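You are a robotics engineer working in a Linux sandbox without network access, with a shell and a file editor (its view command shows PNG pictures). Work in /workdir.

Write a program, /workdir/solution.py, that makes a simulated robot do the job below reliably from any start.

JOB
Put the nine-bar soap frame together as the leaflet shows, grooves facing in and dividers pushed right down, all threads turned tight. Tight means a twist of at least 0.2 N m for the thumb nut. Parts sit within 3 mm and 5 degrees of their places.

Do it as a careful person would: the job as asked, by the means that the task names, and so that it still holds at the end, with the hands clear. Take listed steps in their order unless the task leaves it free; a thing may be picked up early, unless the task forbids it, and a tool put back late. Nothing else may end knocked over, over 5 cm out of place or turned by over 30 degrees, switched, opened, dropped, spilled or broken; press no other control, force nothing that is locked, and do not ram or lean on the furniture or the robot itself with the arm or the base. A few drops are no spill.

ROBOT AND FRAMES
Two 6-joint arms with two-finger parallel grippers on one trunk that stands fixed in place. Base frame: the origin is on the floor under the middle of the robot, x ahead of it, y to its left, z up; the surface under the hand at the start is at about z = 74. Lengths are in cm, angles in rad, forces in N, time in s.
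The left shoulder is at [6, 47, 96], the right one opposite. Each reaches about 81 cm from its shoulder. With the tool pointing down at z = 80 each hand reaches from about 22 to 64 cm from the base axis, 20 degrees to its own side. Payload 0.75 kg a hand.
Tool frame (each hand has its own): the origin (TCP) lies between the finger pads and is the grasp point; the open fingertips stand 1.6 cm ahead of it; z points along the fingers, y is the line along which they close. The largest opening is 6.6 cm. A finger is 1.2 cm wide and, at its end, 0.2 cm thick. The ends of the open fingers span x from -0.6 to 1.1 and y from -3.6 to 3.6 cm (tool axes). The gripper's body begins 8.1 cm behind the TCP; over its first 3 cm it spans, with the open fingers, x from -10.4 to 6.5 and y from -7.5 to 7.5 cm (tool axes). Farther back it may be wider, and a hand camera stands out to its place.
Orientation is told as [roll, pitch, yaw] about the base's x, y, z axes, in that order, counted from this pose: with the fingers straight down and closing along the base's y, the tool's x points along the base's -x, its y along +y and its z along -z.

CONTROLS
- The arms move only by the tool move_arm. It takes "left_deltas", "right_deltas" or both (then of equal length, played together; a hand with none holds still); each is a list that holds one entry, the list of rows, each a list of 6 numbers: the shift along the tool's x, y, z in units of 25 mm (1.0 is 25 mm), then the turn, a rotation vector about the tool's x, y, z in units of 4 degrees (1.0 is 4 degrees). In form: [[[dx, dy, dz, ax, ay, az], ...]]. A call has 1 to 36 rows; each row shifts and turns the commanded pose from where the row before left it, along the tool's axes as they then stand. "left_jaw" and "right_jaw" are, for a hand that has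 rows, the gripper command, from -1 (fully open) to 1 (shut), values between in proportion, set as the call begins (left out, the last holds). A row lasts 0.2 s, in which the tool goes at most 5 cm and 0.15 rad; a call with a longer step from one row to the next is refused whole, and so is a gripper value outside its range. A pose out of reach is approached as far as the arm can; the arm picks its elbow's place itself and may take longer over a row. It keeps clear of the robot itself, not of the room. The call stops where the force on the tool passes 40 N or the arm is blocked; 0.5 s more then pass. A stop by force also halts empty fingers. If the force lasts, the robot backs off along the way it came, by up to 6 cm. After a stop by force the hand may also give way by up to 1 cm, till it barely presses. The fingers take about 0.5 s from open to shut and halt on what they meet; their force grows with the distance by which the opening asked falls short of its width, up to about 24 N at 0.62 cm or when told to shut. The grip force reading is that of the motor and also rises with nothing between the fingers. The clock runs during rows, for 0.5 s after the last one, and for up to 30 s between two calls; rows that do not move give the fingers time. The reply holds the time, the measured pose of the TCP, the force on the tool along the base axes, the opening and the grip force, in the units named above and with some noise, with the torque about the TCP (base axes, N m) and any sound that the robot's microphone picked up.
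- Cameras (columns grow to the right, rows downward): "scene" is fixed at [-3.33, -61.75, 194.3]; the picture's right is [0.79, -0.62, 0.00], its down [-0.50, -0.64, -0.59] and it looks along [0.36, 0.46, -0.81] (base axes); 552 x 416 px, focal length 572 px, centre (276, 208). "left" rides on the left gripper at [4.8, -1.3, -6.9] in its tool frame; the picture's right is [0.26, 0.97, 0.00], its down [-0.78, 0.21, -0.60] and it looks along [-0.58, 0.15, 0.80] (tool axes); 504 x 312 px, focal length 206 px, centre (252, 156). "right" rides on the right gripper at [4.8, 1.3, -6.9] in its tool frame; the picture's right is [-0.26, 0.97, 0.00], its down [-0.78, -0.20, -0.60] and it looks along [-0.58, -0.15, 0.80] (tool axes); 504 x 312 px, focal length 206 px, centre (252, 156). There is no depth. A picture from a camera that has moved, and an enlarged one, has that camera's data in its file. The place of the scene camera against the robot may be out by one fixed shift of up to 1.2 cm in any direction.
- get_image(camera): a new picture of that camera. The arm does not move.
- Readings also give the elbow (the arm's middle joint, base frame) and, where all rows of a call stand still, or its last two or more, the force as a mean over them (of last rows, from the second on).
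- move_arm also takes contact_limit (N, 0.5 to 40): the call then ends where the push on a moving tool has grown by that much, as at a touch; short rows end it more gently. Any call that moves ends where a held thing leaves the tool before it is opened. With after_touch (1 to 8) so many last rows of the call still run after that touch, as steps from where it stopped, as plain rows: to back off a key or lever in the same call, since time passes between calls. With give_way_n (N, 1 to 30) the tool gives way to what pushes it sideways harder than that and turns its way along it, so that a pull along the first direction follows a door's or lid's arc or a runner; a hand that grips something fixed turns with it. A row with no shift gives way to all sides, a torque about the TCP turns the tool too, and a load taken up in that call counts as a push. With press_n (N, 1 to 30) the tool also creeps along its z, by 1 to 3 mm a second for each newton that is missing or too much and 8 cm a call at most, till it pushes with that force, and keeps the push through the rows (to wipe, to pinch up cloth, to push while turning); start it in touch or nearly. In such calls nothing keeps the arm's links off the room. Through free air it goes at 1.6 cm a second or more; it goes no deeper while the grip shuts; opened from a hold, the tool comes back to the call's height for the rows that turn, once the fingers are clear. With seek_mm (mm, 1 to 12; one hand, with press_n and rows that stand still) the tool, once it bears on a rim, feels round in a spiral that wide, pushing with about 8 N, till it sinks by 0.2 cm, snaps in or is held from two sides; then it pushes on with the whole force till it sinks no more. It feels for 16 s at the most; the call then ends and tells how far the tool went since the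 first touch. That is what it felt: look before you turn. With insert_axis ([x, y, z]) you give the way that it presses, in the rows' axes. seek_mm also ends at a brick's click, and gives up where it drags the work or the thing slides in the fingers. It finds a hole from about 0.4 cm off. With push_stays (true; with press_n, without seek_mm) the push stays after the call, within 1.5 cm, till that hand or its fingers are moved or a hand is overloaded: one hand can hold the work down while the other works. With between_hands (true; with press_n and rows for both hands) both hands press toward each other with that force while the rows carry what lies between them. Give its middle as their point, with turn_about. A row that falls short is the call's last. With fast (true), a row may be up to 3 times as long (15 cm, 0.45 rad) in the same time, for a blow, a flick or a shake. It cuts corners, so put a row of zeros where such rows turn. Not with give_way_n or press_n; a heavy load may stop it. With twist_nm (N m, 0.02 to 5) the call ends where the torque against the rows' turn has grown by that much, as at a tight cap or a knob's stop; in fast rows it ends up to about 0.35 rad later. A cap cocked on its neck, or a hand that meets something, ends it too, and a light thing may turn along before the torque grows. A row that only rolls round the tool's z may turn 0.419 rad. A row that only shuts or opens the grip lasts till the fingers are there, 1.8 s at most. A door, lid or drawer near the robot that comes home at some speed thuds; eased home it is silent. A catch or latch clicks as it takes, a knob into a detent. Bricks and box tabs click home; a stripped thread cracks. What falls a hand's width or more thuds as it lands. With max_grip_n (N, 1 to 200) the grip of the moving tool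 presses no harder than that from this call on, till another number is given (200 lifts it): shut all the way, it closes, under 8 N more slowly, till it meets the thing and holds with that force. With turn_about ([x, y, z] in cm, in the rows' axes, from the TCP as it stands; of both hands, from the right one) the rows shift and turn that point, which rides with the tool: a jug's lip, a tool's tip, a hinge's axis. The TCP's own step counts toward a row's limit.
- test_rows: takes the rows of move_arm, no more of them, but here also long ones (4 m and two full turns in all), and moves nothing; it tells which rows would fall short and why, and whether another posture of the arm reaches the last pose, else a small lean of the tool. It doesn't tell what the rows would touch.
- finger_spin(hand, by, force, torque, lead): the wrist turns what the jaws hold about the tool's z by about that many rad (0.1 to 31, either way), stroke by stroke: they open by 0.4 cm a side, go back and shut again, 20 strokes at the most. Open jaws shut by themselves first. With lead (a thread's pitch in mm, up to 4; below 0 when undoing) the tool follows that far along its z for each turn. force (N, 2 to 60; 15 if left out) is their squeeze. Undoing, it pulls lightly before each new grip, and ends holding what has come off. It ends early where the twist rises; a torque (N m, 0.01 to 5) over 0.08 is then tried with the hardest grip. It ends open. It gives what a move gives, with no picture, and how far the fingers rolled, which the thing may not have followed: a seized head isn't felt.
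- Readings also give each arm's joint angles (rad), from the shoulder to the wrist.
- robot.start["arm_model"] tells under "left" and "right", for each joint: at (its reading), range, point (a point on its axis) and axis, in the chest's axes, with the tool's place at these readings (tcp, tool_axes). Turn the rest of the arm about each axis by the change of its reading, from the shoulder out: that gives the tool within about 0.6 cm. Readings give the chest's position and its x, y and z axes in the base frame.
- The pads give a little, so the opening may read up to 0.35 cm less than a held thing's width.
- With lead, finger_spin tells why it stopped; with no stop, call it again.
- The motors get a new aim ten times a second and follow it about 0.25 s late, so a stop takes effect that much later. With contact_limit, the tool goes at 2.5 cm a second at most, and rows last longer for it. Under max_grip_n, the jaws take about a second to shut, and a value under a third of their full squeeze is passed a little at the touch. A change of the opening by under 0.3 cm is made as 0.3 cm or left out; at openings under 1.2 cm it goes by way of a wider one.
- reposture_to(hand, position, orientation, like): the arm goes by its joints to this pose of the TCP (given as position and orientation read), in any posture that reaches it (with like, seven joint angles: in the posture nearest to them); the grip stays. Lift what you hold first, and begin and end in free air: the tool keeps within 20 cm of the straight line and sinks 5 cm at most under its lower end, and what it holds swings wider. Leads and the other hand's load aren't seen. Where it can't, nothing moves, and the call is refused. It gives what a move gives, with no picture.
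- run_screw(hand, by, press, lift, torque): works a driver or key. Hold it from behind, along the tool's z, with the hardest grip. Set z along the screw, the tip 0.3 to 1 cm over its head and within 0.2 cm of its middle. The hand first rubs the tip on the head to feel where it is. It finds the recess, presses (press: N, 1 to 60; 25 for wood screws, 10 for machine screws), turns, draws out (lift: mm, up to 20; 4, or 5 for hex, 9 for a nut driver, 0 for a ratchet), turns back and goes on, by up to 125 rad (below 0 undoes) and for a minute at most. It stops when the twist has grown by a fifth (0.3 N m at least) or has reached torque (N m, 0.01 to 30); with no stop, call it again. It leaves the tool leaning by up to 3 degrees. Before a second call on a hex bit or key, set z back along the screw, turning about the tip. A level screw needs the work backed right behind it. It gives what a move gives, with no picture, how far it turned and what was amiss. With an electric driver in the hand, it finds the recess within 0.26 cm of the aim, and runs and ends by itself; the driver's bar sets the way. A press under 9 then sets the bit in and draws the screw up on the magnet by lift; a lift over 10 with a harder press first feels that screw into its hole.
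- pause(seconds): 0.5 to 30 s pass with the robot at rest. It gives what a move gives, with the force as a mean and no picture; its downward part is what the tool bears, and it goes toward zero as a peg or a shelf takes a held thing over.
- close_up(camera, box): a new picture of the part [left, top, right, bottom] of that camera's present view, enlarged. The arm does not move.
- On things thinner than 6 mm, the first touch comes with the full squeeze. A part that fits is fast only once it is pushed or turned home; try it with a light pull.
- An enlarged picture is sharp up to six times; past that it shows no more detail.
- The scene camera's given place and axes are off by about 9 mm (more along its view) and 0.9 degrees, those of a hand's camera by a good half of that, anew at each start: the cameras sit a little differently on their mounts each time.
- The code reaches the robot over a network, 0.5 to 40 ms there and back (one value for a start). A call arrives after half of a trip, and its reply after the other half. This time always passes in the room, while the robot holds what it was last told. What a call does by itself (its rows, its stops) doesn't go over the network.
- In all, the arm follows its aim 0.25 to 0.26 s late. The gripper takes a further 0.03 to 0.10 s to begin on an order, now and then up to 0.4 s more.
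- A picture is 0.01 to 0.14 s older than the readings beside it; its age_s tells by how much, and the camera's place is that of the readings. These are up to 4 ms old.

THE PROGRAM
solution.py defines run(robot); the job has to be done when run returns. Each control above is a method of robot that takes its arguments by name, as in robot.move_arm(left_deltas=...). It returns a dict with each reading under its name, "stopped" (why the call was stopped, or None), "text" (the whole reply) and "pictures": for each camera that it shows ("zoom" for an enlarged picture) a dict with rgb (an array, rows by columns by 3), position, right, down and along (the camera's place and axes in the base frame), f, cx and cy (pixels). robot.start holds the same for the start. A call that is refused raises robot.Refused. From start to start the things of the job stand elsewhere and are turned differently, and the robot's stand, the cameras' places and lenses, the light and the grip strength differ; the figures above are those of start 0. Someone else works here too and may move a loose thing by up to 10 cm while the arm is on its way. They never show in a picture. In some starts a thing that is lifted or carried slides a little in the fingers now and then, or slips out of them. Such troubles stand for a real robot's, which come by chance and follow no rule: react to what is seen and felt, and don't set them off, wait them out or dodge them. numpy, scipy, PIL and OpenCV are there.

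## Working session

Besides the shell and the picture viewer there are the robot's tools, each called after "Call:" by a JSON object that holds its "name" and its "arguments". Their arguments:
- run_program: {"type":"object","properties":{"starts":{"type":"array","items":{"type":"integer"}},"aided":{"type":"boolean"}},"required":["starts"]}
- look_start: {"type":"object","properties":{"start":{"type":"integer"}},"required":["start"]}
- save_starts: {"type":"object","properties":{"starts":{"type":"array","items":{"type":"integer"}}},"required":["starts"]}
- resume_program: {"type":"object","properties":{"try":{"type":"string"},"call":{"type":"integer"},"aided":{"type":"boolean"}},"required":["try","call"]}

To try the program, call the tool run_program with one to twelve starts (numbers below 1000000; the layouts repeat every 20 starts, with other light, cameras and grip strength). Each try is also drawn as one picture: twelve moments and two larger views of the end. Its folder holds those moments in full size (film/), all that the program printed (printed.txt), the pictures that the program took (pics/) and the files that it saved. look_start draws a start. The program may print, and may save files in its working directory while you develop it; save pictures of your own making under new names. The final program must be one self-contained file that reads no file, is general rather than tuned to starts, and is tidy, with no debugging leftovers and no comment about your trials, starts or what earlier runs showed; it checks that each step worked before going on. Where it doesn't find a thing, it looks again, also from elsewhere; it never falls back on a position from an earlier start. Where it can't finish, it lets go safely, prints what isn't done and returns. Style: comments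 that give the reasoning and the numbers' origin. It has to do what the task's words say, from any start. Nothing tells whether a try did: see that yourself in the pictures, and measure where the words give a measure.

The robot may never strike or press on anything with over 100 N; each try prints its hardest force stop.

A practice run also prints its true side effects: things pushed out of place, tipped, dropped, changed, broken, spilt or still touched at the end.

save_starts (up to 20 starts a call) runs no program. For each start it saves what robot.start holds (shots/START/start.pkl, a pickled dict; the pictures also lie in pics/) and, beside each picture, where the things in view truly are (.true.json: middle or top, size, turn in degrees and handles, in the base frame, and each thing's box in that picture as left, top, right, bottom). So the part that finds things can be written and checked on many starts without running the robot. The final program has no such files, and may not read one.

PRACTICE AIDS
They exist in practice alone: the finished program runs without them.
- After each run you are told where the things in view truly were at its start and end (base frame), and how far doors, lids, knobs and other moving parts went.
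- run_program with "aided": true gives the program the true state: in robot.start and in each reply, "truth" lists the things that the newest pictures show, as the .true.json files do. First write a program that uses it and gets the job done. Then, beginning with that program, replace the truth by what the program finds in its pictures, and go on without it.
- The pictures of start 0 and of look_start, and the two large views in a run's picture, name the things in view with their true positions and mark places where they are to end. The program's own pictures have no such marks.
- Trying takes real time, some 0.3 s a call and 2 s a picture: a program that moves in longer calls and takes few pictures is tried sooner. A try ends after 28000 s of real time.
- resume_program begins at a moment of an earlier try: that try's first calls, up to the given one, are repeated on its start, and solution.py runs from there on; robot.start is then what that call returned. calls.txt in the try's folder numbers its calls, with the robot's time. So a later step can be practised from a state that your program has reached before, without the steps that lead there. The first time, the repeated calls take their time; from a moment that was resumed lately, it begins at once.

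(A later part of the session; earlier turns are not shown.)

View /workdir/view/a.png

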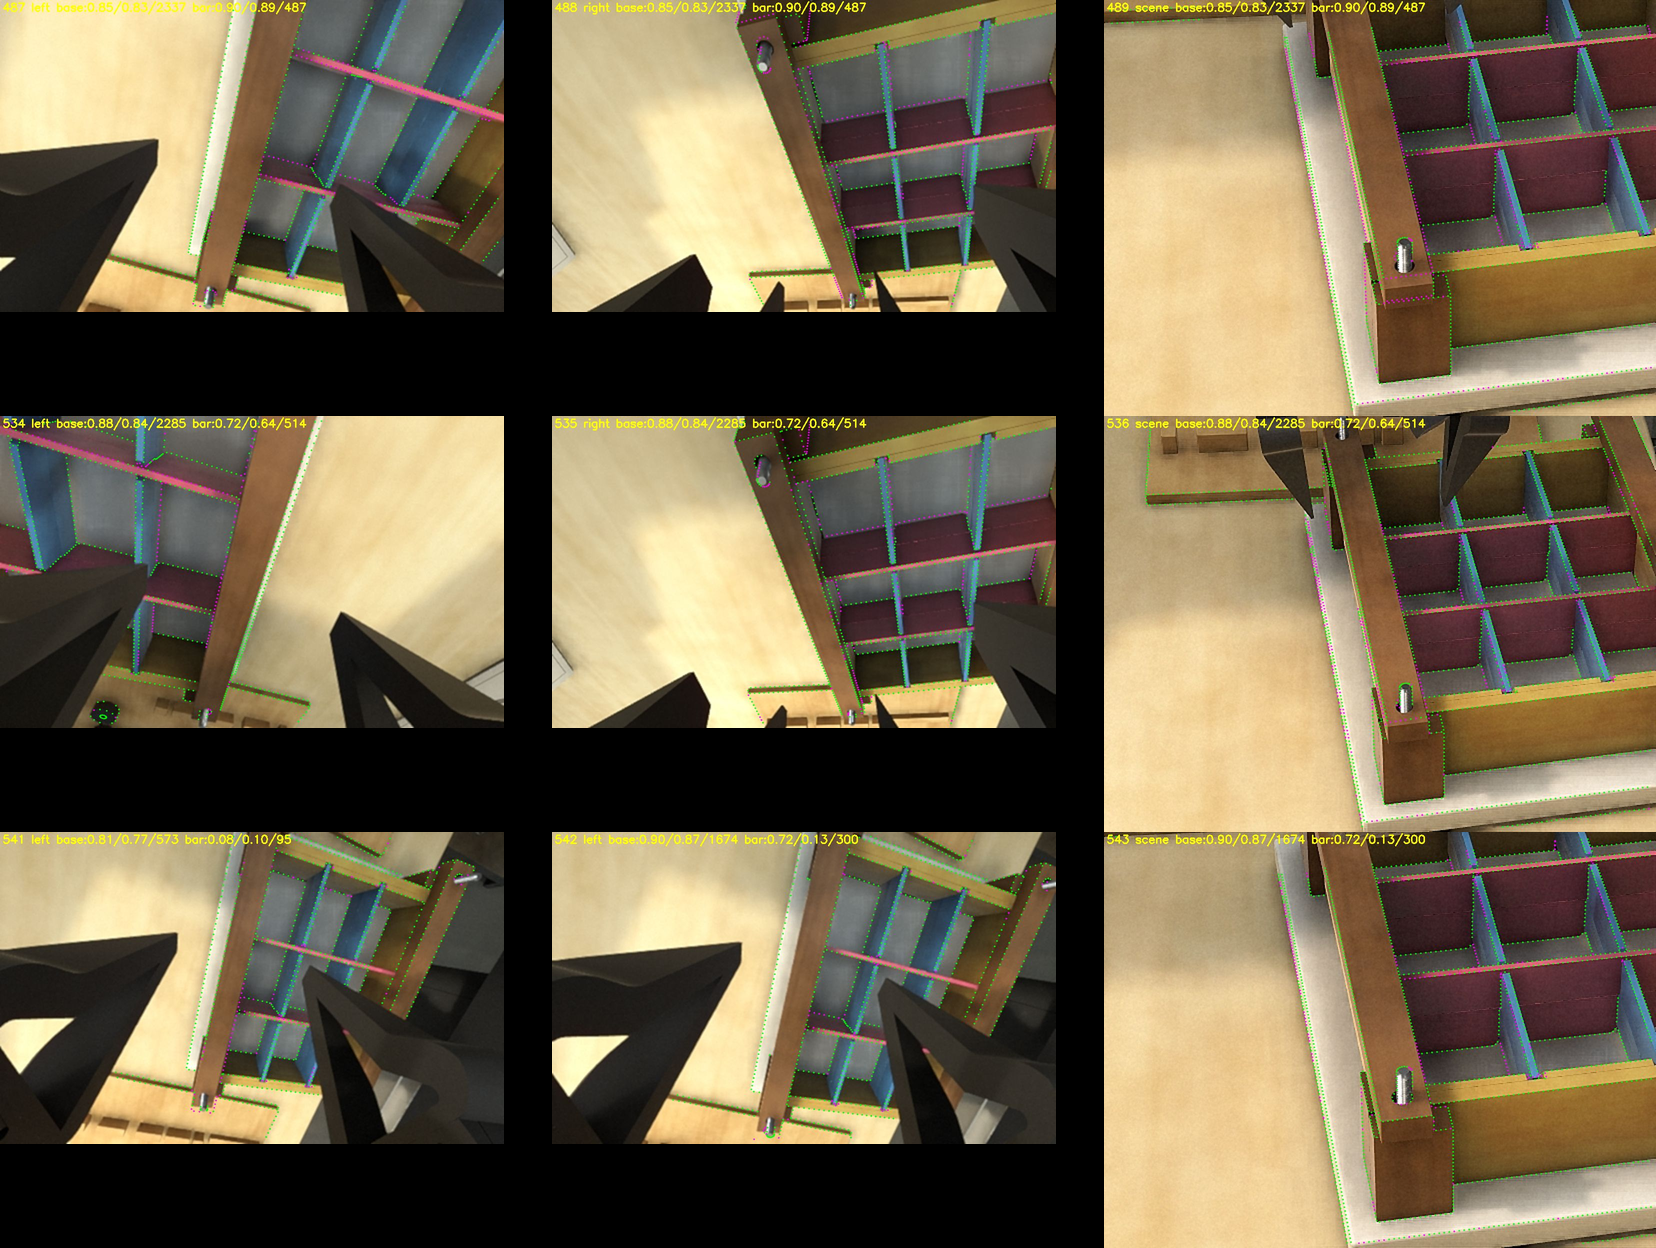

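```bash
cd /workdir && cat src/c_vision.py
```

```text
# ---------------------------------------------------------------------------------------------
# Seeing: the models' edges are drawn into each picture and pulled onto the picture's edges
# ---------------------------------------------------------------------------------------------

# Look of each material on a level face, as the cameras show it: log brightness, log red/green, log blue/green.
LOOKS = np.array([
    (5.20, 0.08, -0.18),    # table
    (5.45, 0.00, 0.00),     # white
    (4.65, 0.27, -0.28),    # brown
    (5.00, 0.15, -0.47),    # yellow
    (4.90, 0.16, -0.29),    # rack
    (5.00, -0.27, 0.19),    # blue
    (5.05, 0.55, 0.14),     # pink
    (4.30, 0.19, -0.55),    # groove
    (4.30, -0.02, 0.03),    # black
    (4.90, 0.00, 0.00),     # steel
    (3.40, 0.20, -0.20),    # hole
    (3.70, 0.02, -0.02),    # finger
    (4.30, 0.04, -0.08),    # void: the floor and the robot's platform, of any brightness
    (3.70, 0.00, 0.00)])    # hidden
UPRIGHT_SHADE = np.array([-0.55, 0.06, -0.12])      # an upright face is darker, and tinged by the table
LOOK_SPREAD = np.array([0.35, 0.06, 0.08])          # how much a look varies with the light
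FITTING = 0.55      # of the marks of a thing that is there, 0.75 to 0.95 lie on an edge; by chance, under 0.4
GAMMA = 2.0     # of the cameras, near enough


def look_of(rgb):
    """Brightness and hue as logarithms, so that exposure and cast drop out of any difference."""
    logs = np.log(rgb + 8.0)
    return np.stack([np.log(rgb.mean(-1) + 8.0), logs[..., 0] - logs[..., 1], logs[..., 2] - logs[..., 1]], -1)


def sample(image, points):
    points = points.astype(np.float32)
    return cv2.remap(image, points[..., 0], points[..., 1], cv2.INTER_LINEAR, borderMode=cv2.BORDER_REPLICATE)


@contextlib.contextmanager
def posed(stance):
    """For a while, the arms' models stand as they did for an earlier picture, or as they are planned to."""
    now = [(arm, arm.q, arm.width) for arm, _, _ in stance]
    for arm, q, width in stance:
        arm.stand(q, width)
    try:
        yield
    finally:
        for arm, q, width in now:
            arm.stand(q, width)


def in_turn(views):
    """Goes through pictures, or their marks, with the arms' models standing as they did for each."""
    for view in views:
        with posed(view.stance):
            yield view


class View:
    """One picture, plain or enlarged, and the camera (x right, y down, z along) that took it."""

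    def __init__(self, picture, camera, stance=()):
        self.camera, self.stance = camera, stance
        self.rgb = np.asarray(picture['rgb'], np.float32)
        self.f = picture['f']
        self.centre = np.array([picture['cx'], picture['cy']]) - 0.5
        self.size = np.array(self.rgb.shape[1::-1])
        self.blurred = {}

    def looks(self, blur):
        sigma = round(1.2 * blur) / 2
        if sigma not in self.blurred:
            self.blurred[sigma] = look_of(cv2.GaussianBlur(self.rgb, (0, 0), sigma))
        return self.blurred[sigma]

    def halved(self):
        half = copy.copy(self)
        half.size, half.f, half.centre = self.size // 2, self.f / 2, (self.centre - 0.5) / 2
        even = self.rgb[:2 * half.size[1], :2 * half.size[0]]
        half.rgb = cv2.resize(even, tuple(half.size), interpolation=cv2.INTER_AREA)
        return half

    def pixels(self, in_camera):
        return self.f * in_camera[..., :2] / np.maximum(in_camera[..., 2:], 1e-3) + self.centre

    def project(self, points):
        return self.pixels(apply(inverse(self.camera.T), points))

    def rays(self, pixels):
        flat_part = (np.asarray(pixels, float) - self.centre) / self.f
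        return np.concatenate([flat_part, np.ones_like(flat_part[..., :1])], -1)

    def on_level(self, pixels, z):
        T = self.camera.T
        rays = self.rays(pixels) @ T[:3, :3].T
        return T[:3, 3] + rays * ((z - T[2, 3]) / np.minimum(rays[..., 2:], -1e-3))

    def inside(self, pixels, margin=0):
        return np.all((pixels >= margin) & (pixels <= self.size - 1 - margin), axis=-1)

    def cast(self, pixels, bodies):
        """Depth, material and face normal (camera axes) of what the models show at these pixels."""
        to_camera = inverse(self.camera.T)
        rays = self.rays(pixels)
        up = to_camera[:3, 2]
        depth = (TABLE_Z - self.camera.at[2]) / np.minimum(rays @ up, -1e-3)
        tint, normal = np.full(len(rays), TABLE), np.tile(up, (len(rays), 1))
        low, high = pixels.min(0), pixels.max(0)
        for body in bodies:
            T = to_camera @ body.T
            for solid in body.shape.solids:
                corners = apply(T, solid.corners)
                if corners[:, 2].max() < 0.5:
                    continue
                near = np.arange(len(rays))
                if corners[:, 2].min() > 0.5:
                    drawn = self.pixels(corners)
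                    a, b = drawn.min(0), drawn.max(0)
                    if (a > high).any() or (b < low).any():
                        continue
                    near = np.flatnonzero((pixels[:, 0] >= a[0]) & (pixels[:, 0] <= b[0])
                                          & (pixels[:, 1] >= a[1]) & (pixels[:, 1] <= b[1]))
                normals = solid.normals @ T[:3, :3].T
                slope = rays[near] @ normals.T
                t = (solid.offsets + normals @ T[:3, 3]) / np.where(np.abs(slope) < 1e-9, 1e-9, slope)
                entries = np.where(slope < 0, t, -1e9)
                entry, leave = entries.max(1, initial=-1e9), np.where(slope >= 0, t, 1e9).min(1, initial=1e9)
                hit = (entry < leave) & (entry > 0.5) & (entry < depth[near])
                if hit.any():
                    depth[near[hit]], tint[near[hit]] = entry[hit], solid.tint
                    normal[near[hit]] = normals[entries[hit].argmax(1)]
        return depth, tint, normal


class Marks:
    """Points on the visible edges of some bodies in one view, with the contrast expected there."""

    def __init__(self, view, bodies, scene, spacing=6.0):
        self.view, self.stance, self.bodies = view, view.stance, list(bodies)
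        to_camera = inverse(view.camera.T)
        found = [self.spread(k, to_camera @ body.T, spacing) for k, body in enumerate(self.bodies)]
        self.owner, self.local, self.points, along, self.edge = (np.concatenate(column) for column in zip(*found))
        self.count = len(self.owner)
        if not self.count:
            return
        pixels = view.pixels(self.points)
        tangent = view.pixels(self.points + 0.01 * along) - pixels
        tangent /= norm(tangent, axis=1, keepdims=True) + 1e-12
        self.normal = tangent[:, ::-1] * (1, -1)
        # Rays just beside a point tell whether it is seen; rays farther out, what lies either side.
        beside = pixels + np.array([-0.05, 0.05, -1.8, 1.8])[:, None, None] * self.normal
        depth, tint, face = (a.reshape(4, self.count, *a.shape[1:]) for a in view.cast(beside.reshape(-1, 2), scene))
        gap = depth[:2] - self.points[:, 2]
        seen = (gap.min(0) > -0.08) & (np.abs(gap).min(0) < 0.08)
        bent = np.sum(face[0] * face[1], axis=1) < 0.8
        real = (tint[0] != tint[1]) | bent | (np.abs(gap).max(0) > 0.25)
        clean = (tint[0] == tint[2]) & (tint[1] == tint[3]) & (tint != HIDDEN).all(0)
        clean &= (np.sum(face[:2] * face[2:], axis=2) > 0.8).all(0) | (tint[0] != tint[1])
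        upright = (1 - np.clip(face[2:] @ to_camera[:3, 2], 0, 1)) * (tint[2:] < STEEL)
        looks = LOOKS[tint[2:]] + UPRIGHT_SHADE * upright[..., None]
        self.contrast, self.crease = looks[1] - looks[0], tint[2] == tint[3]
        # Where an upright face meets something else, each tinges the other, and the step in hue is smaller.
        self.contrast[:, 1:] *= 1 - 0.3 * upright.max(0)[:, None] * ~self.crease[:, None]
        # The hue of something nearly black tells little.
        dark = np.clip(np.exp(4.9 - looks[..., :1].min(0)), 1.0, 3.5)
        self.spreads = LOOK_SPREAD * dark ** (0.2, 1.0, 1.0)
        self.spreads[(tint[2:] == VOID).any(0), 0] *= 3
        # A face that is seen at less than 15 degrees mirrors its surroundings, and its edges show only half the time.
        grazing = np.abs(np.sum(face[2:] * self.points, axis=2)).min(0) / norm(self.points, axis=1)
        self.plain = np.interp(grazing, (0.2, 0.35), (0.3, 1.0))
        keep = seen & real & clean & (norm(self.contrast / self.spreads, axis=1) > 0.9)
        for name in ('owner', 'local', 'points', 'normal', 'contrast', 'spreads', 'crease', 'plain', 'edge'):
            setattr(self, name, getattr(self, name)[keep])
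        self.count = int(keep.sum())

    def spread(self, index, T, spacing):
        view, solids = self.view, self.bodies[index].shape.solids
        ends = np.concatenate([solid.corners[solid.edges] for solid in solids])
        in_camera = apply(T, ends)
        depth = np.maximum(in_camera[..., 2].mean(1), 3.0)
        length = norm(ends[:, 1] - ends[:, 0], axis=1) * view.f / depth
        counts = np.where(length > 1.0, np.clip(np.round(length / spacing), 1, 300), 0).astype(int)
        edge = np.repeat(np.arange(len(ends)), counts)
        part = ((np.arange(len(edge)) - np.repeat(np.cumsum(counts) - counts, counts) + 0.5) / counts[edge])[:, None]
        local = ends[edge, 0] * (1 - part) + ends[edge, 1] * part
        points = apply(T, local)
        ok = (points[:, 2] > 1.5) & view.inside(view.pixels(points), 4)
        # The fingers' model is true only as their own hand's camera sees them.
        ok &= solids[0].tint != FINGER or self.bodies[index].parent is view.camera.parent
        along = (in_camera[:, 1] - in_camera[:, 0])[edge[ok]]
        return np.full(ok.sum(), index), local[ok], points[ok], along, edge[ok] + 1000 * index

    def world(self):
        points = np.empty_like(self.local)
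        for k, body in enumerate(self.bodies):
            points[self.owner == k] = apply(body.T, self.local[self.owner == k])
        return points

    def likeness(self, contrast):
        """0 to 1: how well a measured contrast agrees with the expected one, in kind and in size."""
        expected, measured = (self.contrast / self.spreads)[:, None], contrast / self.spreads[:, None]
        share = np.sum(measured * expected, -1) / np.sum(expected ** 2, -1)
        # Shade may deepen a step in brightness, and blur may wash out half of a step in hue.
        light = np.maximum(np.abs(measured[..., 0] - 1.3 * expected[..., 0]) - 0.6 * np.abs(expected[..., 0]), 0)
        hue, own = measured[..., 1:], expected[..., 1:]
        depth = np.clip(np.sum(hue * own, -1) / (np.sum(own ** 2, -1) + 1e-6), 0.5, 1.4)
        miss = light ** 2 + np.sum((hue - depth[..., None] * own) ** 2, -1) / (1 + 0.03 * np.sum(own ** 2, -1))
        return np.clip(share / 0.4, 0, 1) / (1 + (miss / 3.0) ** 2)

    def search(self, reach):
        """Look across each mark, reach pixels either way, for the few edges that could be its own."""
        self.origin = self.view.project(self.world())
        limit = np.broadcast_to(reach, self.count)[:, None] + 0.5
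        steps = np.arange(-int(limit.max()) - 3, int(limit.max()) + 4)
        line = self.origin[:, None] + steps[None, :, None] * self.normal[:, None]
        tangent = (self.normal[:, ::-1] * (-1, 1))[:, None]
        colours = sum(sample(self.view.rgb, line + k * tangent) for k in (-1.3, 0, 1.3)) / 3
        # The lens blurs the light itself, so an edge lies midway only with the gamma taken out.
        light = 255 * (colours / 255) ** GAMMA
        slope = norm(light[:, 2:] - light[:, :-2], axis=2)
        before, here, after = slope[:, :-2], slope[:, 1:-1], slope[:, 2:]
        looks = look_of(colours)
        # Where the picture is nearly black on both sides, a missing edge says little as well.
        self.weight = self.plain * np.clip(colours[:, np.abs(steps) <= 3].mean(-1).max(1) / 60, 0.3, 1)
        contrast = looks[:, 4:] - looks[:, :-4]
        merit = self.likeness(contrast)
        # Light from the white base can make an upright face brighter than the top.
        merit = np.maximum(merit, 0.5 * self.crease[:, None] * self.likeness(-contrast))
        merit *= (here >= before) & (here > after) & self.view.inside(line[:, 2:-2], 2) & (np.abs(steps[2:-2]) <= limit)
        # A shadow's border is soft: it spreads its change over more pixels than a real edge.
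        sharp = here / (norm(light[:, 4:] - light[:, :-4], axis=2) + 2.0)
        merit *= np.clip((sharp - 0.3) / 0.3, 0, 1)
        place = steps[2:-2] + 0.5 * (before - after) / np.minimum(before - 2 * here + after, -1e-6)
        best = np.argsort(-merit, axis=1)[:, :4]
        self.places, self.merits = np.take_along_axis(place, best, 1), np.take_along_axis(merit, best, 1)

    def misses(self, width):
        """Distance from each mark to its most likely edge, and the trust in that pairing."""
        now = np.sum((self.view.project(self.world()) - self.origin) * self.normal, axis=1)
        miss = self.places - now[:, None]
        trust = self.merits / (1 + (miss / np.reshape(width, (-1, 1))) ** 2) ** 2
        best = trust.argmax(1)[:, None]
        miss, top = np.take_along_axis(miss, best, 1)[:, 0], np.take_along_axis(trust, best, 1)[:, 0]
        return miss, top * top / (trust.sum(1) + 1e-9)

    def errors(self):
        """Error in pixels shared by the marks of one edge: 0.4 in the picture, 0.2 mm in the model."""
        return np.hypot(0.4, 0.02 * self.view.f / self.points[:, 2])

    def hits(self):
        miss, trust = self.misses(3 * self.errors())
        return (np.abs(miss) < 2.5 * self.errors()) & (trust > 0.12)

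    def pulls(self):
        """How far each mark moves across its edge for a shift along each of the base frame's axes."""
        C = self.view.camera.T
        p = apply(inverse(C), self.world())
        return np.c_[self.normal, -np.sum(self.normal * p[:, :2], axis=1) / p[:, 2]] * self.view.f / p[:, 2:] @ C[:3, :3].T

    def slopes(self, free):
        """How far each mark moves across its edge for each of the numbers that place the free bodies."""
        points, across = self.world(), self.pulls()
        chains, camera_chain = [body.chain() for body in self.bodies], self.view.camera.chain()
        J = np.zeros((self.count, 6 * len(free)))
        for k, body in enumerate(free):
            sign = np.array([body in chain for chain in chains], float)[self.owner] - (body in camera_chain)
            if sign.any():
                T = body.T
                moment = np.cross(points - T[:3, 3], across)
                J[:, 6 * k:6 * k + 6] = sign[:, None] * np.c_[across @ T[:3, :3], moment @ T[:3, :3]] @ body.twists()
        return J


class Support(collections.namedtuple('Support', 'share weakest count')):
    """The share of a thing's marks that lie on an edge, that share in its worst direction, and the number of marks."""

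    @property
    def worth(self):
        return min(self.share, self.weakest + 0.15)

    @property
    def fits(self):
        return self.share >= FITTING and self.weakest >= 0.6 * FITTING


def support(marked, group):
    """How well a group of bodies fits. One that has slid along itself still fits with most marks, but not in that direction."""
    rows = [np.zeros((0, 5))]
    for marks in marked:
        own = np.isin(marks.owner, [k for k, body in enumerate(marks.bodies) if body in group])
        rows.append(np.c_[marks.hit, marks.weight, marks.pull @ group[0].T[:3, :3]][own])
    hits, weight, pulls = np.split(np.vstack(rows), (1, 2), axis=1)
    by_axis = weight * np.minimum(4 * pulls ** 2 / np.sum(pulls ** 2, axis=1, keepdims=True), 1)
    weakest = np.min((np.sum(hits * by_axis, axis=0) + 3) / (by_axis.sum(0) + 4))
    return Support(np.sum(hits * weight) / max(weight.sum(), 1), weakest, len(hits))


def pair_up(marked, A, beam=80):
    """Decides which edge belongs to which mark, by a beam search; A holds the marks' moves per sigma.

    Each guess takes the marks in turn, pairs them with an edge or with none, and narrows its estimate.
    """
    places, merits, errors, crowd = (np.concatenate(column) for column in zip(*(
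        (marks.places, marks.merits, marks.errors(), np.bincount(marks.owner)[marks.owner] * np.bincount(marks.edge)[marks.edge])
        for marks in marked)))
    chosen = np.flatnonzero(merits[:, 0] > 0.1)
    if len(chosen) < 4:
        return np.zeros(A.shape[1])
    shuffle = np.random.default_rng(0)
    chosen = chosen[np.argsort(shuffle.exponential(size=len(chosen)) * np.sqrt(crowd[chosen]))[:60 + 50 * len(marked)]]
    squares, axes = np.linalg.eigh(A[chosen].T @ A[chosen])
    sizes, axes = np.sqrt(np.abs(squares[::-1])), axes.T[::-1]
    n = int(np.clip(np.sum(sizes > 1.0), 1, 18))
    means, spreads, scores = np.zeros((1, n)), np.eye(n)[None], np.zeros(1)
    key = shuffle.integers(1, 10 ** 9, n)
    for i, a in zip(chosen, A[chosen] @ axes[:n].T):
        gain = spreads @ a
        variance = gain @ a + (1.5 * errors[i]) ** 2 + 0.02 ** 2 * (a @ a)
        miss = places[i] - (means @ a)[:, None]
        # Odds against a chance edge (one in 30 pixels); one mark in three may show no edge at all.
        odds = 8.0 * merits[i] * np.exp(-0.5 * miss ** 2 / variance[:, None]) / np.sqrt(variance)[:, None]
        options = (scores[:, None] + np.log(np.c_[odds + 1e-9, np.full(len(means), 0.33)])).ravel()
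        order = np.argsort(-options)[:3 * beam]
        parent, pick = np.divmod(order[options[order] > options.max() - 14], odds.shape[1] + 1)
        paired = (pick < odds.shape[1]) / variance[parent]
        moved = means[parent] + gain[parent] * (paired * miss[parent, np.minimum(pick, odds.shape[1] - 1)])[:, None]
        cells = np.round(moved * sizes[:n] / np.sqrt(len(chosen)) / 1.5).astype(np.int64) @ key
        keep = np.sort(np.unique(cells, return_index=True)[1])[:beam]
        parent, g = parent[keep], gain[parent[keep]]
        spreads = spreads[parent] - g[:, :, None] * g[:, None] * paired[keep, None, None]
        means, scores = moved[keep], options[order[keep]]
    return means[0] @ axes[:n]


def doubt(shift, angle):
    """Standard deviations of a pose along and about its own axes, from cm and degrees."""
    return np.maximum(np.r_[np.broadcast_to(shift, 3), np.broadcast_to(angle, 3) * DEG], 1e-4)


class Belief:
    """A Kalman filter over the poses of all things, arms and cameras; each picture is one update."""

    def __init__(self):
        self.bodies, self.P = [], np.zeros((0, 0))

    def part(self, body):
        k = 6 * self.bodies.index(body)
        return slice(k, k + 6)

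    def doubt(self, body):
        return np.sqrt(np.diag(self.P)[self.part(body)])

    def loosen(self, body, doubts, kept=1.0, frame=None):
        """Adds doubt, told in the body's axes or in another frame's; of the old doubt the share kept stays."""
        if body not in self.bodies:
            self.bodies.append(body)
            self.P = np.pad(self.P, (0, 6))
        root = np.diag(doubts)
        if frame is not None:
            T = inverse(body.T) @ frame
            R = T[:3, :3]
            root = np.block([[R, np.cross(T[:3, 3], R.T).T], [0 * R, R]]) @ root
        part = self.part(body)
        self.P[part] *= kept
        self.P[:, part] *= kept
        self.P[part, part] += root @ root.T

    def reset(self, body, doubts, frame=None):
        self.loosen(body, doubts, 0.0, frame)

    def forget(self, body):
        part = self.part(body)
        self.P = np.delete(np.delete(self.P, part, 0), part, 1)
        self.bodies.remove(body)

    def saved(self):
        return [body.state() for body in self.bodies], self.P.copy()

    def restore(self, saved):
        self.step_from(saved[0], np.zeros(len(self.P)))
        self.P = saved[1].copy()

    def step_from(self, states, step):
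        for body, state, own in zip(self.bodies, states, step.reshape(-1, 6)):
            body.restate(state, own)

    def update(self, views, bodies, scene):
        """Fits the bodies to some pictures at once. Gives the marks of each picture that shows any."""
        states, P = self.saved()
        variances, axes = np.linalg.eigh(P)
        root = axes * np.sqrt(np.maximum(variances, 1e-12))
        scales, marked, moves = {}, [], []
        for view in in_turn(views if bodies else ()):
            marks, coarse, scale = Marks(view, bodies, scene), view, 1
            reach = np.percentile(3 * norm(marks.slopes(self.bodies) @ root, axis=1), 80) if marks.count >= 6 else 0
            while reach > 36 * scale and scale < 4:
                coarse, scale = coarse.halved(), 2 * scale
            marks = Marks(coarse, bodies, scene, 4.0) if scale > 1 else marks
            if reach and marks.count:
                moves.append(marks.slopes(self.bodies) @ root)
                marks.search(np.clip(3.3 * norm(moves[-1], axis=1) + 2, 3, 45))
                scales[view], marked = scale, marked + [marks]
        if not marked:
            return []
        sigmas = pair_up(marked, np.vstack(moves))
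        self.step_from(states, root @ sigmas)
        # Then least squares, with a window round each mark that narrows from round to round.
        for rounds in (((2.0, 2.0), (1.0, 1.5)), ((2.5, 0), (2.0, 0), (2.0, 0))):
            marked = [Marks(view, bodies, scene) for view in in_turn(scales)]
            marked = [marks for marks in marked if marks.count]
            for marks in in_turn(marked):
                marks.search(np.maximum(1.5 * np.dot(rounds[0], (1, scales[marks.view])), 3 * marks.errors()))
            for window in rounds:
                H, pull = np.eye(len(P)), 0.0
                for marks in in_turn(marked):
                    width, errors = np.dot(window, (1, scales[marks.view])), marks.errors()
                    miss, trust = marks.misses(width * np.maximum(errors, 0.5))
                    A = marks.slopes(self.bodies) @ root
                    # An edge tells two things, where its two ends are, however many marks it bears.
                    weight = trust / (0.5 ** 2 + errors ** 2 * np.maximum(np.bincount(marks.edge, trust)[marks.edge] / 2, 1))
                    H, pull = H + A.T @ (A * weight[:, None]), pull + A.T @ (weight * (miss + A @ sigmas))
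                sigmas = np.linalg.solve(H, pull + 0 * sigmas)
                self.step_from(states, root @ sigmas)
        self.P = root @ np.linalg.solve(H, root.T)
        for marks in in_turn(marked):
            marks.hit, marks.pull = marks.hits(), marks.pulls()
        return marked


def step_merits(view, bodies, scene, mover, steps, blur):
    """Tries many steps of a mover that carries the bodies. Gives each step's summed merit, and the number of marks."""
    marks = Marks(view, bodies, scene, spacing=max(5.0, 2.0 * blur))
    if not marks.count:
        return np.zeros(len(steps)), 0
    looks = view.looks(blur)
    local, to_camera = apply(inverse(mover.T), marks.world()), inverse(view.camera.T) @ mover.T
    rotations = Rotation.from_rotvec(steps[:, 3:]).as_matrix()
    across, merits = 1.3 * blur * marks.normal[:, None], []
    for k in range(0, len(steps), 1000):
        moved = local @ rotations[k:k + 1000].transpose(0, 2, 1) + steps[k:k + 1000, None, :3]
        pixels = view.pixels(apply(to_camera, moved)).transpose(1, 0, 2)
        merit = marks.likeness(sample(looks, pixels + across) - sample(looks, pixels - across))
        merits.append(np.sum(np.where(view.inside(pixels), merit, 0.4), axis=0))
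    return np.concatenate(merits), marks.count


def grid(*ranges):
    """All steps of a six-axis grid; each range is (limit, pitch), or 0 for an axis that is held."""
    axes = [np.arange(-round(r[0] / r[1]), round(r[0] / r[1]) + 1) * r[1] if r else [0.0] for r in ranges]
    return np.stack(np.meshgrid(*axes, indexing='ij'), -1).reshape(-1, 6)
```

```bash
cd /workdir && cat src/f_find.py
```

```text
# ---------------------------------------------------------------------------------------------
# Finding things: their colour tells where to try, their edges decide
# ---------------------------------------------------------------------------------------------

STOCK = {'base': 1, 'long rack': 1, 'short rack': 1, 'side': 2, 'end': 2, 'long divider': 2, 'cross divider': 2,
         'bar': 2, 'nut': 4}
FIXTURES = ('base', 'short rack', 'long rack')
WALLS = ('side', 'end')
PLATES = (*WALLS, 'long divider', 'cross divider')
# The racks' slots, across the rack, with what they are made for.
SLOTS = {'long rack': (('long divider', -2.0), ('long divider', 1.6), ('side', 5.6), ('side', 10.0)),
         'short rack': (('cross divider', -2.0), ('cross divider', 1.6), ('end', 5.6), ('end', 10.0))}
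HALF_TURN = flat(0, 0, 0, np.pi)
ARMS_REACH = np.array([(15.0, -75.0), (80.0, 75.0)])    # the part of the table worth searching
SURE = 0.7      # a rack that is fitted rightly has about 0.8 of its marks on an edge; one slot off, up to 0.55
CELL = 0.4      # a fallen part is looked for in a grid this fine, up to 13 cm over the table
KIT_RADIUS = 35.0       # parts lie within 25 cm of the middle of a rack or the base, and may be shifted by 10


def rolled(kind, roll):
    """The pose of a thing that is rolled about its length and has its middle at the origin."""
    return pose(rotation=turn(X * roll)) @ pose(-SHAPES[kind].middle)


def middle_height(kind, roll):
    return -apply(rolled(kind, roll), SHAPES[kind].points)[:, 2].min()


class Finder(Cell):
    def __init__(self, robot):
        super().__init__(robot)
        self.front = None
        self.gone, self.headings = [], {}       # the parts now missed, and which way each wall pointed before that

    def all_of(self, *kinds):
        return [body for body in self.things if body.kind in kinds]

    @property
    def base(self):
        return self.all_of('base')[0]

    def over_base(self, points):
        return np.all(np.abs(apply(inverse(self.base.T), points)[..., :2]) < self.base.shape.high[:2], axis=-1)

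    def is_known(self, body):
        """Whether another thing of the same kind is already noted at that very place."""
        return any(np.all(np.abs(apply(inverse(other.T), body.middle) - other.shape.middle) < 0.3 * other.shape.size + 0.4)
                   for other in self.all_of(body.kind) if other is not body)

    def add(self, body, doubts, frame=None):
        self.things.append(body)
        self.belief.reset(body, doubts, frame)

    def drop(self, body):
        for thing in self.things:
            if thing.parent is body:
                thing.hand_to(body.parent)
        body.hand_to(None)
        self.gone.append(body)
        self.things.remove(body)
        self.belief.forget(body)

    def chart(self, view):
        """For every second pixel: where it meets the known scene, what that is, and its look against the table's."""
        pixels = np.stack(np.meshgrid(*(np.arange(4.0, n - 4, 2) for n in view.size)), -1)
        depth, tint, _ = view.cast(pixels.reshape(-1, 2), self.scene)
        points = apply(view.camera.T, view.rays(pixels) * depth.reshape(*pixels.shape[:2], 1))
        tint = tint.reshape(pixels.shape[:2])
        looks = sample(view.looks(1.5), pixels)
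        searched = np.all((points[..., :2] > ARMS_REACH[0]) & (points[..., :2] < ARMS_REACH[1]), axis=-1) & (tint < FINGER)
        woody = searched & (norm((looks - LOOKS[TABLE]) / LOOK_SPREAD, axis=-1) < 2.2)
        if woody.sum() > 200:
            looks += LOOKS[TABLE] - np.median(looks[woody], axis=0)
        return points, np.where(searched, tint, HIDDEN), looks

    def colour_of(self, view, kind):
        """The chart's points, which of them have the colour of a kind of thing, and which have it unexplained."""
        points, tint, looks = self.chart(view)
        own = SHAPES[kind].solids[0].tint
        misfit = [np.min([norm((looks - LOOKS[t] - shade * UPRIGHT_SHADE) / LOOK_SPREAD, axis=-1)
                          for shade in (0, 0.5, 1)], axis=0) for t in range(BLACK + 1)]
        coloured = (misfit[own] < 3.0) & (misfit[own] < np.minimum(misfit[TABLE], misfit[RACK]))
        if own == BLACK:
            coloured = looks[..., 0] < LOOKS[BLACK, 0] + 0.25
        return points, coloured, coloured & (tint != HIDDEN) & (misfit[own] < np.choose(np.minimum(tint, BLACK), misfit))

    def near_kit(self, points):
        if self.missing(*FIXTURES):
            return np.full(points.shape[:-1], True)
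        return np.min([norm(points - body.at, axis=-1) for body in self.all_of(*FIXTURES)], axis=0) < KIT_RADIUS

    def spots(self, view, kind, height, level=None):
        """Where the middle of a thing could be, going by pixels of its colour that nothing known explains."""
        points, coloured, mask = self.colour_of(view, kind)
        # A patch much broader than the thing is something else, such as the floor.
        eye = view.camera.at
        broad = 0.5 * view.f * norm(SHAPES[kind].size[1:]) / norm(points - eye, axis=-1)
        inward = cv2.distanceTransform(coloured.astype(np.uint8), cv2.DIST_L2, 3)
        apart = cv2.distanceTransform((inward < broad).astype(np.uint8), cv2.DIST_L2, 3)
        mask &= apart > 1.5 * broad
        if kind == 'base':
            mask &= inward > 0.05 * broad
        points = points[mask & self.near_kit(points)]
        rise = height + (0 if level is None else level - points[:, 2:])
        return points + (eye - points) * rise / (eye[2] - points[:, 2:])

    def guesses(self, view, spots, members, period):
        """The best few (score, pose) of a group of things, tried at each spot in every direction."""
        carrier = Body('carrier')
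        bodies = [Body(kind, T, carrier) for kind, T in members]
        length = max(body.shape.size[0] for body in bodies)
        found = []
        cells = np.floor(spots / (*[min(2 * length, 12.0)] * 2, 1.5))
        for cell in np.unique(cells, axis=0):
            near = spots[(cells == cell).all(1)]
            if len(near) < 4:
                continue
            middle = np.median(near, axis=0)
            pixel = norm(middle - view.camera.at) / view.f
            pitch = max(1.5 * pixel, length / 40)
            near = near[np.unique(np.round(near[:, :2] / pitch), axis=0, return_index=True)[1]]
            turns = np.arange(-15 * DEG, 15 * DEG, 2 * pitch / length)
            for yaw in np.arange(0, period - 0.01, 30 * DEG):
                carrier.local = flat(*middle, yaw)
                steps = np.zeros((len(near), len(turns), 6))
                steps[..., :3], steps[..., 5] = apply(inverse(carrier.T), near)[:, None], turns
                steps = steps.reshape(-1, 6)
                merits, count = step_merits(view, bodies, self.scene + bodies, carrier, steps, pitch / pixel)
                # Few marks fit anywhere by chance, so each score is thinned by some that count as misses.
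                found += distinct([(merits[k] / (count + 8), carrier.local @ step_pose(steps[k]))
                                   for k in np.argsort(-merits)[:40]], 0.3, length)[:2]
        return found

    def marks_of(self, views, bodies):
        """The bodies' marks in each picture, checked against it as they stand."""
        marked = []
        for view in in_turn(views):
            marks = Marks(view, bodies, self.scene)
            if marks.count:
                marks.search(3 * marks.errors() + 2)
                marks.hit, marks.pull = marks.hits(), marks.pulls()
            marked.append(marks)
        return marked

    def tally(self, views, bodies):
        """For each picture, how many marks of the bodies fit and how many there are."""
        return tally_of(self.marks_of(views, bodies))

    def merits(self, views, bodies, mover, steps, blur):
        """For each step of a mover that carries the bodies, how well they fit the pictures, blurred by so many cm."""
        merits, count = np.zeros(len(steps)), 15
        for view in views:
            with posed(view.stance):
                pixels = np.clip(blur * view.f / norm(mover.at - view.camera.at), 1.5, 8.0)
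                own, n = step_merits(view, bodies, self.scene + [b for b in bodies if b not in self.things], mover, steps, pixels)
            merits, count = merits + own, count + n
        return merits / count

    def fit_all(self, views, subjects=()):
        for view in views:
            self.fit([view], subjects)

    def take_in(self, views, bodies, least=0.6, fewest=50):
        """Fits bodies to pictures one by one, and keeps only what fits well: the cameras may still be degrees off.

        A picture that doesn't fit is tried again when others have narrowed things down. Gives how many did fit.
        """
        waiting = list(views)
        for _ in range(2):
            count = len(waiting)
            for view in list(waiting):
                before = self.belief.saved()
                own = support(self.belief.update([view], bodies, self.scene), bodies)
                if self.verbose and fewest: print('      ', self.cameras[view.camera], np.array(own))
                if own.count >= fewest and own.share > least and own.weakest > least - 0.2:
                    waiting.remove(view)
                else:
                    self.belief.restore(before)
            if len(waiting) == count:
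                break
        return len(views) - len(waiting)

    def try_out(self, views, group, doubts, frame=None):
        """Fits new bodies to the pictures and takes them out again. Gives their share of fitting marks, and the state."""
        before = self.belief.saved()
        for body, own in zip(group, doubts):
            self.add(body, own, frame)
        taken = self.take_in(views, group) if group[0].kind in FIXTURES else self.take_in(views, group, 0.4, 0)
        marked = self.marks_of(views, group)
        hits, count = tally_of(marked)
        share = min(hits.sum() / (count.sum() + 10), 2 * support([marks for marks in marked if marks.count], group).weakest)
        others = [body for body in self.things if body not in group]
        # A real thing shows in two pictures, and rests on something without sinking into it.
        shows = min(taken, np.sum((hits > 0.5 * count) & (hits >= 6))) >= min(len(views), 2)
        if not shows or abs(gap(group, others, True, 1.0)) > 0.5 or self.is_known(group[0]):
            share = 0.0
        if self.verbose: print('   ', group[0].kind, hits, count, round(share, 2), group[0].middle, group[0].T[:3, 2], yaw_of(group[0].T) / DEG)
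        state = self.belief.saved()
        for body in group[::-1]:
            self.things.remove(body)
            self.belief.forget(body)
        self.belief.restore(before)
        return share, group, state

    def adopt(self, group, state):
        for body in group:
            self.add(body, doubt(1, 1))
        self.belief.restore(state)

    def find_fixture(self, views, kind):
        """Looks for the base, or for a rack with the plates in it; the cameras may still be degrees off."""
        plates = [(plate, flat(0, y, RACK_BOARD) @ HALF_TURN) for plate, y in SLOTS.get(kind, ())]
        key, centre = (plates[0][0], apply(plates[0][1], SHAPES[plates[0][0]].middle)) if plates else (kind, 1.9 * Z)
        members = [(name, pose(-centre) @ T) for name, T in [(kind, np.eye(4))] + plates]
        doubts = [doubt((2.5, 2.5, 0.01), (0.02, 0.02, 5.0))] + [doubt((0.15, 0.05, 0.02), (1.0, 0.05, 0.3))] * len(plates)
        best = (FITTING, [], None)
        for view in views:
            with posed(view.stance):
                spots = self.spots(view, key, centre[2], TABLE_Z)
                guesses = self.guesses(view, spots, members, 2 * np.pi if plates else np.pi)
            for _, T in distinct(guesses, 0.3, 0)[:2]:
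                fixture = Body(kind, T @ members[0][1])
                group = [fixture] + [Body(name, U, fixture) for name, U in plates]
                if best[0] < SURE:
                    best = max(best, self.try_out(self.best_views(views, fixture, view), group, doubts), key=cost_of)
            if best[0] > SURE:
                break
        if best[1]:
            self.adopt(*best[1:])

    def refind(self, views, fixture):
        """Looks for the base or a rack, with all that sits in it, as far round its last place as it may have been pushed."""
        group, start, before = self.with_load(fixture), fixture.T, self.belief.saved()
        steps = grid((11.0, 0.6), (11.0, 0.6), 0, 0, 0, (36 * DEG, 3 * DEG))
        merits = self.merits(views, group, fixture, steps, 0.35)
        trials = [(FITTING, before)]
        for _, T in distinct([(merits[k], start @ step_pose(steps[k])) for k in np.argsort(-merits)[:300]], 0, 0)[:4]:
            self.belief.restore(before)
            fixture.put(T)
            self.belief.reset(fixture, doubt((0.7, 0.7, 0.01), (0.02, 0.02, 3.0)))
            self.fit_all(views, [fixture])
            hits, count = self.tally(views, group)
            trials.append((hits.sum() / (count.sum() + 10), self.belief.saved()))
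        self.note('refind', fixture.kind, [round(trial[0], 2) for trial in trials])
        self.belief.restore(max(trials, key=lambda trial: trial[0])[1])

    def best_views(self, views, body, first=None):
        """The few pictures that show most of a body."""
        self.things.append(body)
        count = self.tally(views, [body])[1] + [1000 * (view is first) for view in views]
        self.things.remove(body)
        return [views[k] for k in np.argsort(-count)[:4] if count[k] >= 6]

    def how_it_lies(self, views, kind, middle):
        """Tries the ways that a part can lie about a level frame at its middle; the plainest that fits well is taken."""
        if kind == 'nut':
            ways = [(yaw, roll) for roll, count in ((180, 1), (40, 4), (90, 4)) for yaw in np.arange(count) * 90]
        else:
            ways = [(0, roll) for roll in ((30, -30, 90, 60, -60) if kind == 'bar' else (90, -90, 45, -45, 180))]
        trials = []
        for yaw, roll in [(0, 0), (0, 0)] + ways:
            tilts = (12 if kind == 'bar' else 20, 20 if kind == 'nut' else 4) if trials else (1.0, 0.3)
            body = Body(kind, middle @ flat(0, 0, 0, yaw * DEG) @ rolled(kind, roll * DEG))
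            share, *found = self.try_out(views, [body], [doubt(0.7, (*tilts, 3))], body.T @ pose(body.shape.middle, turn(-X * roll * DEG)))
            trials.append((share - 0.07 * bool(trials), *found))
            if share > 0.78:
                break
        return max(trials, key=lambda trial: trial[0])

    def polish(self, views, body, carrier):
        """Slides a guess along its length and along the first picture's line of sight, to where all pictures agree."""
        length = body.shape.size[0]
        with posed(views[0].stance):
            ray = unit(apply(inverse(carrier.T), views[0].camera.at))
        for slide in (0.45 * length, 0.08 * length):
            steps = grid((slide, 0.5), (0.3, 0.3), (1.2, 0.4), 0, 0, (0.5 / length, 0.5 / length))
            steps[:, :3] = steps[:, :3] * (1, 1, 0) + steps[:, 2:3] * ray
            merits = self.merits(views, [body], carrier, steps, 0.25)
            carrier.local = carrier.local @ step_pose(steps[merits.argmax()])
        return merits.max()

    def find_parts(self, views, kind):
        """Looks for the missing parts of one kind, however they lie. Each has to fit in two pictures or more."""
        guesses, polished = [], []
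        length = SHAPES[kind].size[0]
        built = any(wall.parent is self.base for wall in self.all_of(*WALLS))
        for view, roll in itertools.product(views, (0, 90 * DEG) if kind in PLATES else (0,)):
            with posed(view.stance):
                spots = self.spots(view, kind, middle_height(kind, roll))
                if built:
                    # What lies on top of the frame is seen against its floor, 4 cm farther down.
                    on_top = self.spots(view, kind, middle_height(kind, roll), TABLE_Z + POST_TOP)
                    spots = np.vstack([spots, on_top[self.over_base(on_top)]])
                found = self.guesses(view, spots, [(kind, rolled(kind, roll))], 0.1 if kind == 'nut' else np.pi)
            guesses += [(score, T, view, roll) for score, T in found]
        for _, T, view, roll in distinct(guesses, 0.3, length)[:12]:
            carrier = Body('carrier', T)
            body = Body(kind, rolled(kind, roll), carrier)
            showing = self.best_views(views, body, view)
            if len(showing) > 1:
                polished.append((self.polish(showing, body, carrier), carrier.T, showing))
        doubtful = []
        for score, T, showing in distinct(polished, 0.33, length)[:STOCK[kind] + 3]:
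            if self.verbose: print('  guess', kind, round(score, 2), T[:3, 3])
            if self.missing(kind) and not self.is_known(Body(kind, T @ rolled(kind, 0))):
                share, group, state = self.how_it_lies(showing, kind, T)
                if share > 0.78:
                    self.adopt(group, state)
                    self.orient(views, group[0])
                else:
                    doubtful.append((share, group[0], showing))
        if self.missing(kind) and kind != 'nut':
            doubtful += self.find_fallen(views, kind)
        # Those that fit less well count only when nothing better turns up.
        for share, body, showing in sorted(doubtful, key=lambda entry: -entry[0]):
            if share > 0.5 and self.missing(kind) and not self.is_known(body):
                self.add(body, doubt(0.2, (4.0, 2.0, 1.0)))
                self.orient(views, body)
                self.fit_all(showing)

    def grooves_seen(self, views, wall):
        """Above 0 if the pictures show a wall's grooves on the face where its model has them, below 0 if on the other.

        A groove shows as a line at least 20 percent darker than the wood; the grain's lines stay under 6 percent.
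        """
        xs, zs = np.meshgrid(np.linspace(-1.2, 1.2, 41), np.linspace(0.6, 4.0, 8))
        votes = 0.0
        for view in in_turn(views):
            for face, x in itertools.product((1, -1), span(CROSS_X if wall.kind == 'side' else LONG_Y)):
                points = apply(wall.T, np.stack([x + xs, np.full_like(xs, 0.55 * face), zs], -1))
                pixels, depth = view.project(points), apply(inverse(view.camera.T), points)[..., 2]
                nearest = view.cast(pixels.reshape(-1, 2), self.scene)[0].reshape(depth.shape)
                rows = pixels[np.all(view.inside(pixels) & (depth > 2.0) & (nearest > depth - 0.3), axis=1)]
                if len(rows) > 2 and face * unit(view.camera.at - wall.middle) @ wall.T[:3, 1] > 0.15:
                    # Seven samples make a groove's width; where that is under 2.5 pixels, the picture counts less.
                    wide = abs(np.linalg.det([rows[0, 7] - rows[0, 0], unit(rows[-1, 0] - rows[0, 0])]))
                    light = np.median(look_of(sample(view.rgb, rows))[..., 0], axis=0)
                    darker = np.max(np.minimum(light[:-14], light[14:]) - light[7:-7])
                    votes += face * np.clip(darker / 0.1 - 1, -0.5, 1) * min(wide / 2.5, 1) ** 2
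        return votes

    def orient(self, views, wall, trust=0.1):
        """Turns a wall's model over if another way round is likelier. Gives whether it was right as it stood.

        The outline is the same all four ways round, and top and foot differ only by chamfers. But the grooves tell
        the faces apart, a fall or a push seldom swaps the ends, and otherwise a wall stands on its foot.
        """
        if wall.kind not in WALLS:
            return True
        if wall not in self.headings:
            gone = sorted((body for body in self.gone if body.kind == wall.kind), key=lambda body: norm(body.middle - wall.middle))
            self.headings[wall] = gone[0].T[:3, 0] if gone else 0 * X
        T, grooves = wall.T, np.clip(self.grooves_seen(views, wall), -1.5, 1.5)
        ways = [T @ pose(wall.shape.middle, turn(np.pi * axis)) @ pose(-wall.shape.middle) for axis in (0 * X, X, Y, Z)]
        best = max(ways, key=lambda U: 2 * grooves * U[:3, 1] @ T[:3, 1] + 1.5 * self.headings[wall] @ U[:3, 0] + U[2, 2]
                   + trust * (U is ways[0]))
        self.note('grooves', round(grooves, 2), [U is best for U in ways].index(True))
        if best is not ways[0]:
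            wall.put(best)
            self.belief.reset(wall, doubt(0.3, (3.0, 1.0, 1.0)))
        return best is ways[0]

    def hull(self, views, kind, low):
        """For a block of cells over the table, -1 to 1: how well the pictures agree that a part of this kind is there."""
        block = ((np.r_[ARMS_REACH[1], TABLE_Z + 13.0] - low) / CELL).astype(int)
        cells = (low + CELL * np.moveaxis(np.indices(block), 0, -1).reshape(-1, 3)).astype(np.float32)
        near = np.flatnonzero(self.near_kit(cells))
        cells, votes, count = cells[near], 0.0, 1.0
        for view in in_turn(views):
            points, coloured, unexplained = self.colour_of(view, kind)
            # The chart has every second pixel, from the fifth on.
            pixels = np.round(view.project(cells) / 2 - 2).astype(int)
            shown = np.all((pixels >= 0) & (pixels < coloured.shape[::-1]), axis=1)
            x, y = (pixels * shown[:, None]).T
            shown &= norm(cells - view.camera.at, axis=1) < norm(points - view.camera.at, axis=-1)[y, x] + CELL
            vote = cv2.dilate(np.where(unexplained, 1.0, np.where(coloured, 0.3, -1.0)), np.ones((2, 2)))
            votes, count = votes + shown * vote[y, x], count + shown
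        hull = np.full(block, -1.0)
        hull.flat[near] = np.where(count > 2, votes / count, np.minimum(votes / count, 0))
        return hull

    def poses_in_hull(self, views, kind):
        """The few poses of a part's middle, at any slant, in which it best fills the hull of its colour."""
        shape, rng, low = SHAPES[kind], np.random.default_rng(0), np.r_[ARMS_REACH[0], TABLE_Z + 0.15]
        hull = np.pad(self.hull(views, kind, low), 1, constant_values=-1)
        points = grid((0.47, 0.094), (0.3, 0.6), (0.42, 0.28), 0, 0, 0)[:, :3] * shape.size

        def fill(middles, axes):
            cells = (middles[:, None] + points @ axes.as_matrix().transpose(0, 2, 1) - low) / CELL + 1
            return map_coordinates(hull, np.moveaxis(cells, -1, 0), order=1, mode='nearest').mean(1)

        likely = np.argwhere(hull > 0.6 * max(hull.max(), 0.1))
        if not len(likely):
            return []
        # Many poses at random; then the better ones are shaken, less and less, and keep what fills the hull better.
        middles = low + CELL * (rng.choice(likely, 60000) - 1)
        axes = Rotation.from_euler('ZYX', np.c_[rng.uniform(0, np.pi, (60000, 2)), rng.normal(0, 0.25, 60000)][:, (0, 2, 1)])
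        for count, shake in zip((1500, 500, 200, 100, 50, 50), 1.2 * 0.65 ** np.arange(6)):
            scores = fill(middles, axes)
            best = np.argsort(-scores)[:count]
            middles, axes, scores = middles[best], axes[best], scores[best]
            for _ in range(12):
                steps = shake * rng.normal(size=(count, 6)) * (1.5, 0.5, 0.5, 0.4, 1.2 / shape.size[0], 1.2 / shape.size[0])
                moved, turned = middles + axes.apply(steps[:, :3]), axes * Rotation.from_rotvec(steps[:, 3:])
                better = (new := fill(moved, turned)) > scores
                middles[better], axes[better], scores[better] = moved[better], turned[better], new[better]
        found = [(score, pose(middle, R)) for score, middle, R in zip(scores, middles, axes.as_matrix())]
        return [T for _, T in distinct(found, 0.1, 0)[:3]]

    def find_fallen(self, views, kind):
        """Trials of a plate or a bar that lies at any slant, as (share, body, pictures that show it)."""
        trials, high = [], SHAPES[kind].size[2] / 2 + 0.3
        steps = grid((1.5, 0.5), (0.9, 0.3), (high, high / 5), (10 * DEG, 10 * DEG), (2 * DEG, 2 * DEG), (2 * DEG, 2 * DEG))
        for T in self.poses_in_hull(views, kind):
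            if self.verbose: print('  hull', kind, show(T))
            # The hull tells well where the part's length runs, but only roughly how it is rolled about that.
            rolls = []
            for roll in np.arange(6) * 30 * DEG:
                carrier = Body('carrier', T @ pose(rotation=turn(X * roll)))
                body = Body(kind, rolled(kind, 0), carrier)
                showing = self.best_views(views, body)
                merits = self.merits(showing, [body], carrier, steps, 0.25)
                rolls.append((merits.max(), carrier.T @ step_pose(steps[merits.argmax()]), showing))
            if self.verbose: print('  rolls', np.array([r[0] for r in rolls]))
            _, T, showing = max(rolls, key=cost_of)
            for doubts in (doubt((0.5, 0.3, 0.3), (10, 2, 2)), doubt(0.15, (3, 0.5, 0.5))):
                # Half a roll leaves the outline as it is, but not the grooves and slots.
                flipped = []
                for flip in (0 * X, X):
                    body = Body(kind, T @ pose(rotation=turn(np.pi * flip)) @ rolled(kind, 0))
                    share = self.try_out(showing, [body], [doubts], T)[0]
                    flipped.append((share + 0.03 * body.T[2, 2], share, body))
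                _, share, body = max(flipped, key=cost_of)
                T = body.T @ pose(body.shape.middle)
            trials.append((share, body, showing))
        return trials

    def find_front(self, views):
        """The x of the table's front edge before the base: the line with wood behind it and dark before it."""
        base, = self.all_of('base')
        xs, slants, ys = np.arange(12.0, base.at[0] - 8, 0.25), np.arange(-8, 9) * DEG, np.arange(-30.0, 31)
        x, slant, y = np.meshgrid(xs, slants, ys, indexing='ij')
        line = np.stack([x + slant * y, y + base.at[1], TABLE_Z + 0 * x], -1).reshape(-1, len(ys), 3)
        votes = np.zeros(len(line))
        for view in views:
            with posed(view.stance):
                pixels = [view.project(line + X * side) for side in (0.6, -0.6)]
            behind, before = (look_of(sample(view.rgb, own)) for own in pixels)
            woody = norm(((behind - LOOKS[TABLE]) / LOOK_SPREAD), axis=-1) < 3
            votes += np.sum(np.clip(behind[..., 0] - before[..., 0], 0, 0.5) * woody * view.inside(pixels[0]) * view.inside(pixels[1]), axis=1)
        self.front = x.reshape(len(line), -1)[votes.argmax(), 0]
        if self.verbose: print('front', self.front, votes.max(), slant.reshape(len(line), -1)[votes.argmax(), 0] / DEG)

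    def missing(self, *kinds):
        return [kind for kind in kinds or STOCK if len(self.all_of(kind)) < STOCK[kind]]

    def take_stock(self, views):
        """Finds what is missing in these pictures."""
        for kind in self.missing(*FIXTURES):
            self.find_fixture(views, kind)
            if self.things:
                # These pictures have partly been used already, and must not count twice.
                self.distrust(0.2)
                self.take_in(views, self.things)
        for kind in self.missing(*PLATES, 'bar', 'nut'):
            self.find_parts(views, kind)
        self.gone = [body for body in self.gone if self.missing(body.kind)]


def tally_of(marked):
    return np.reshape([(marks.hit.sum() if marks.count else 0, marks.count) for marks in marked], (-1, 2)).T


def distinct(guesses, least, length):
    """The (score, pose, ...) entries over a score, best first, without those that lie on a better one."""
    kept, extent = [], np.array([max(length / 3, 1.5), 1.5, 3.0])
    for guess in sorted(guesses, key=lambda guess: -guess[0]):
        if guess[0] > least and all(norm((guess[1][:3, 3] - other[1][:3, 3]) @ other[1][:3, :3] / extent) > 1 for other in kept):
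            kept.append(guess)
    return kept
```

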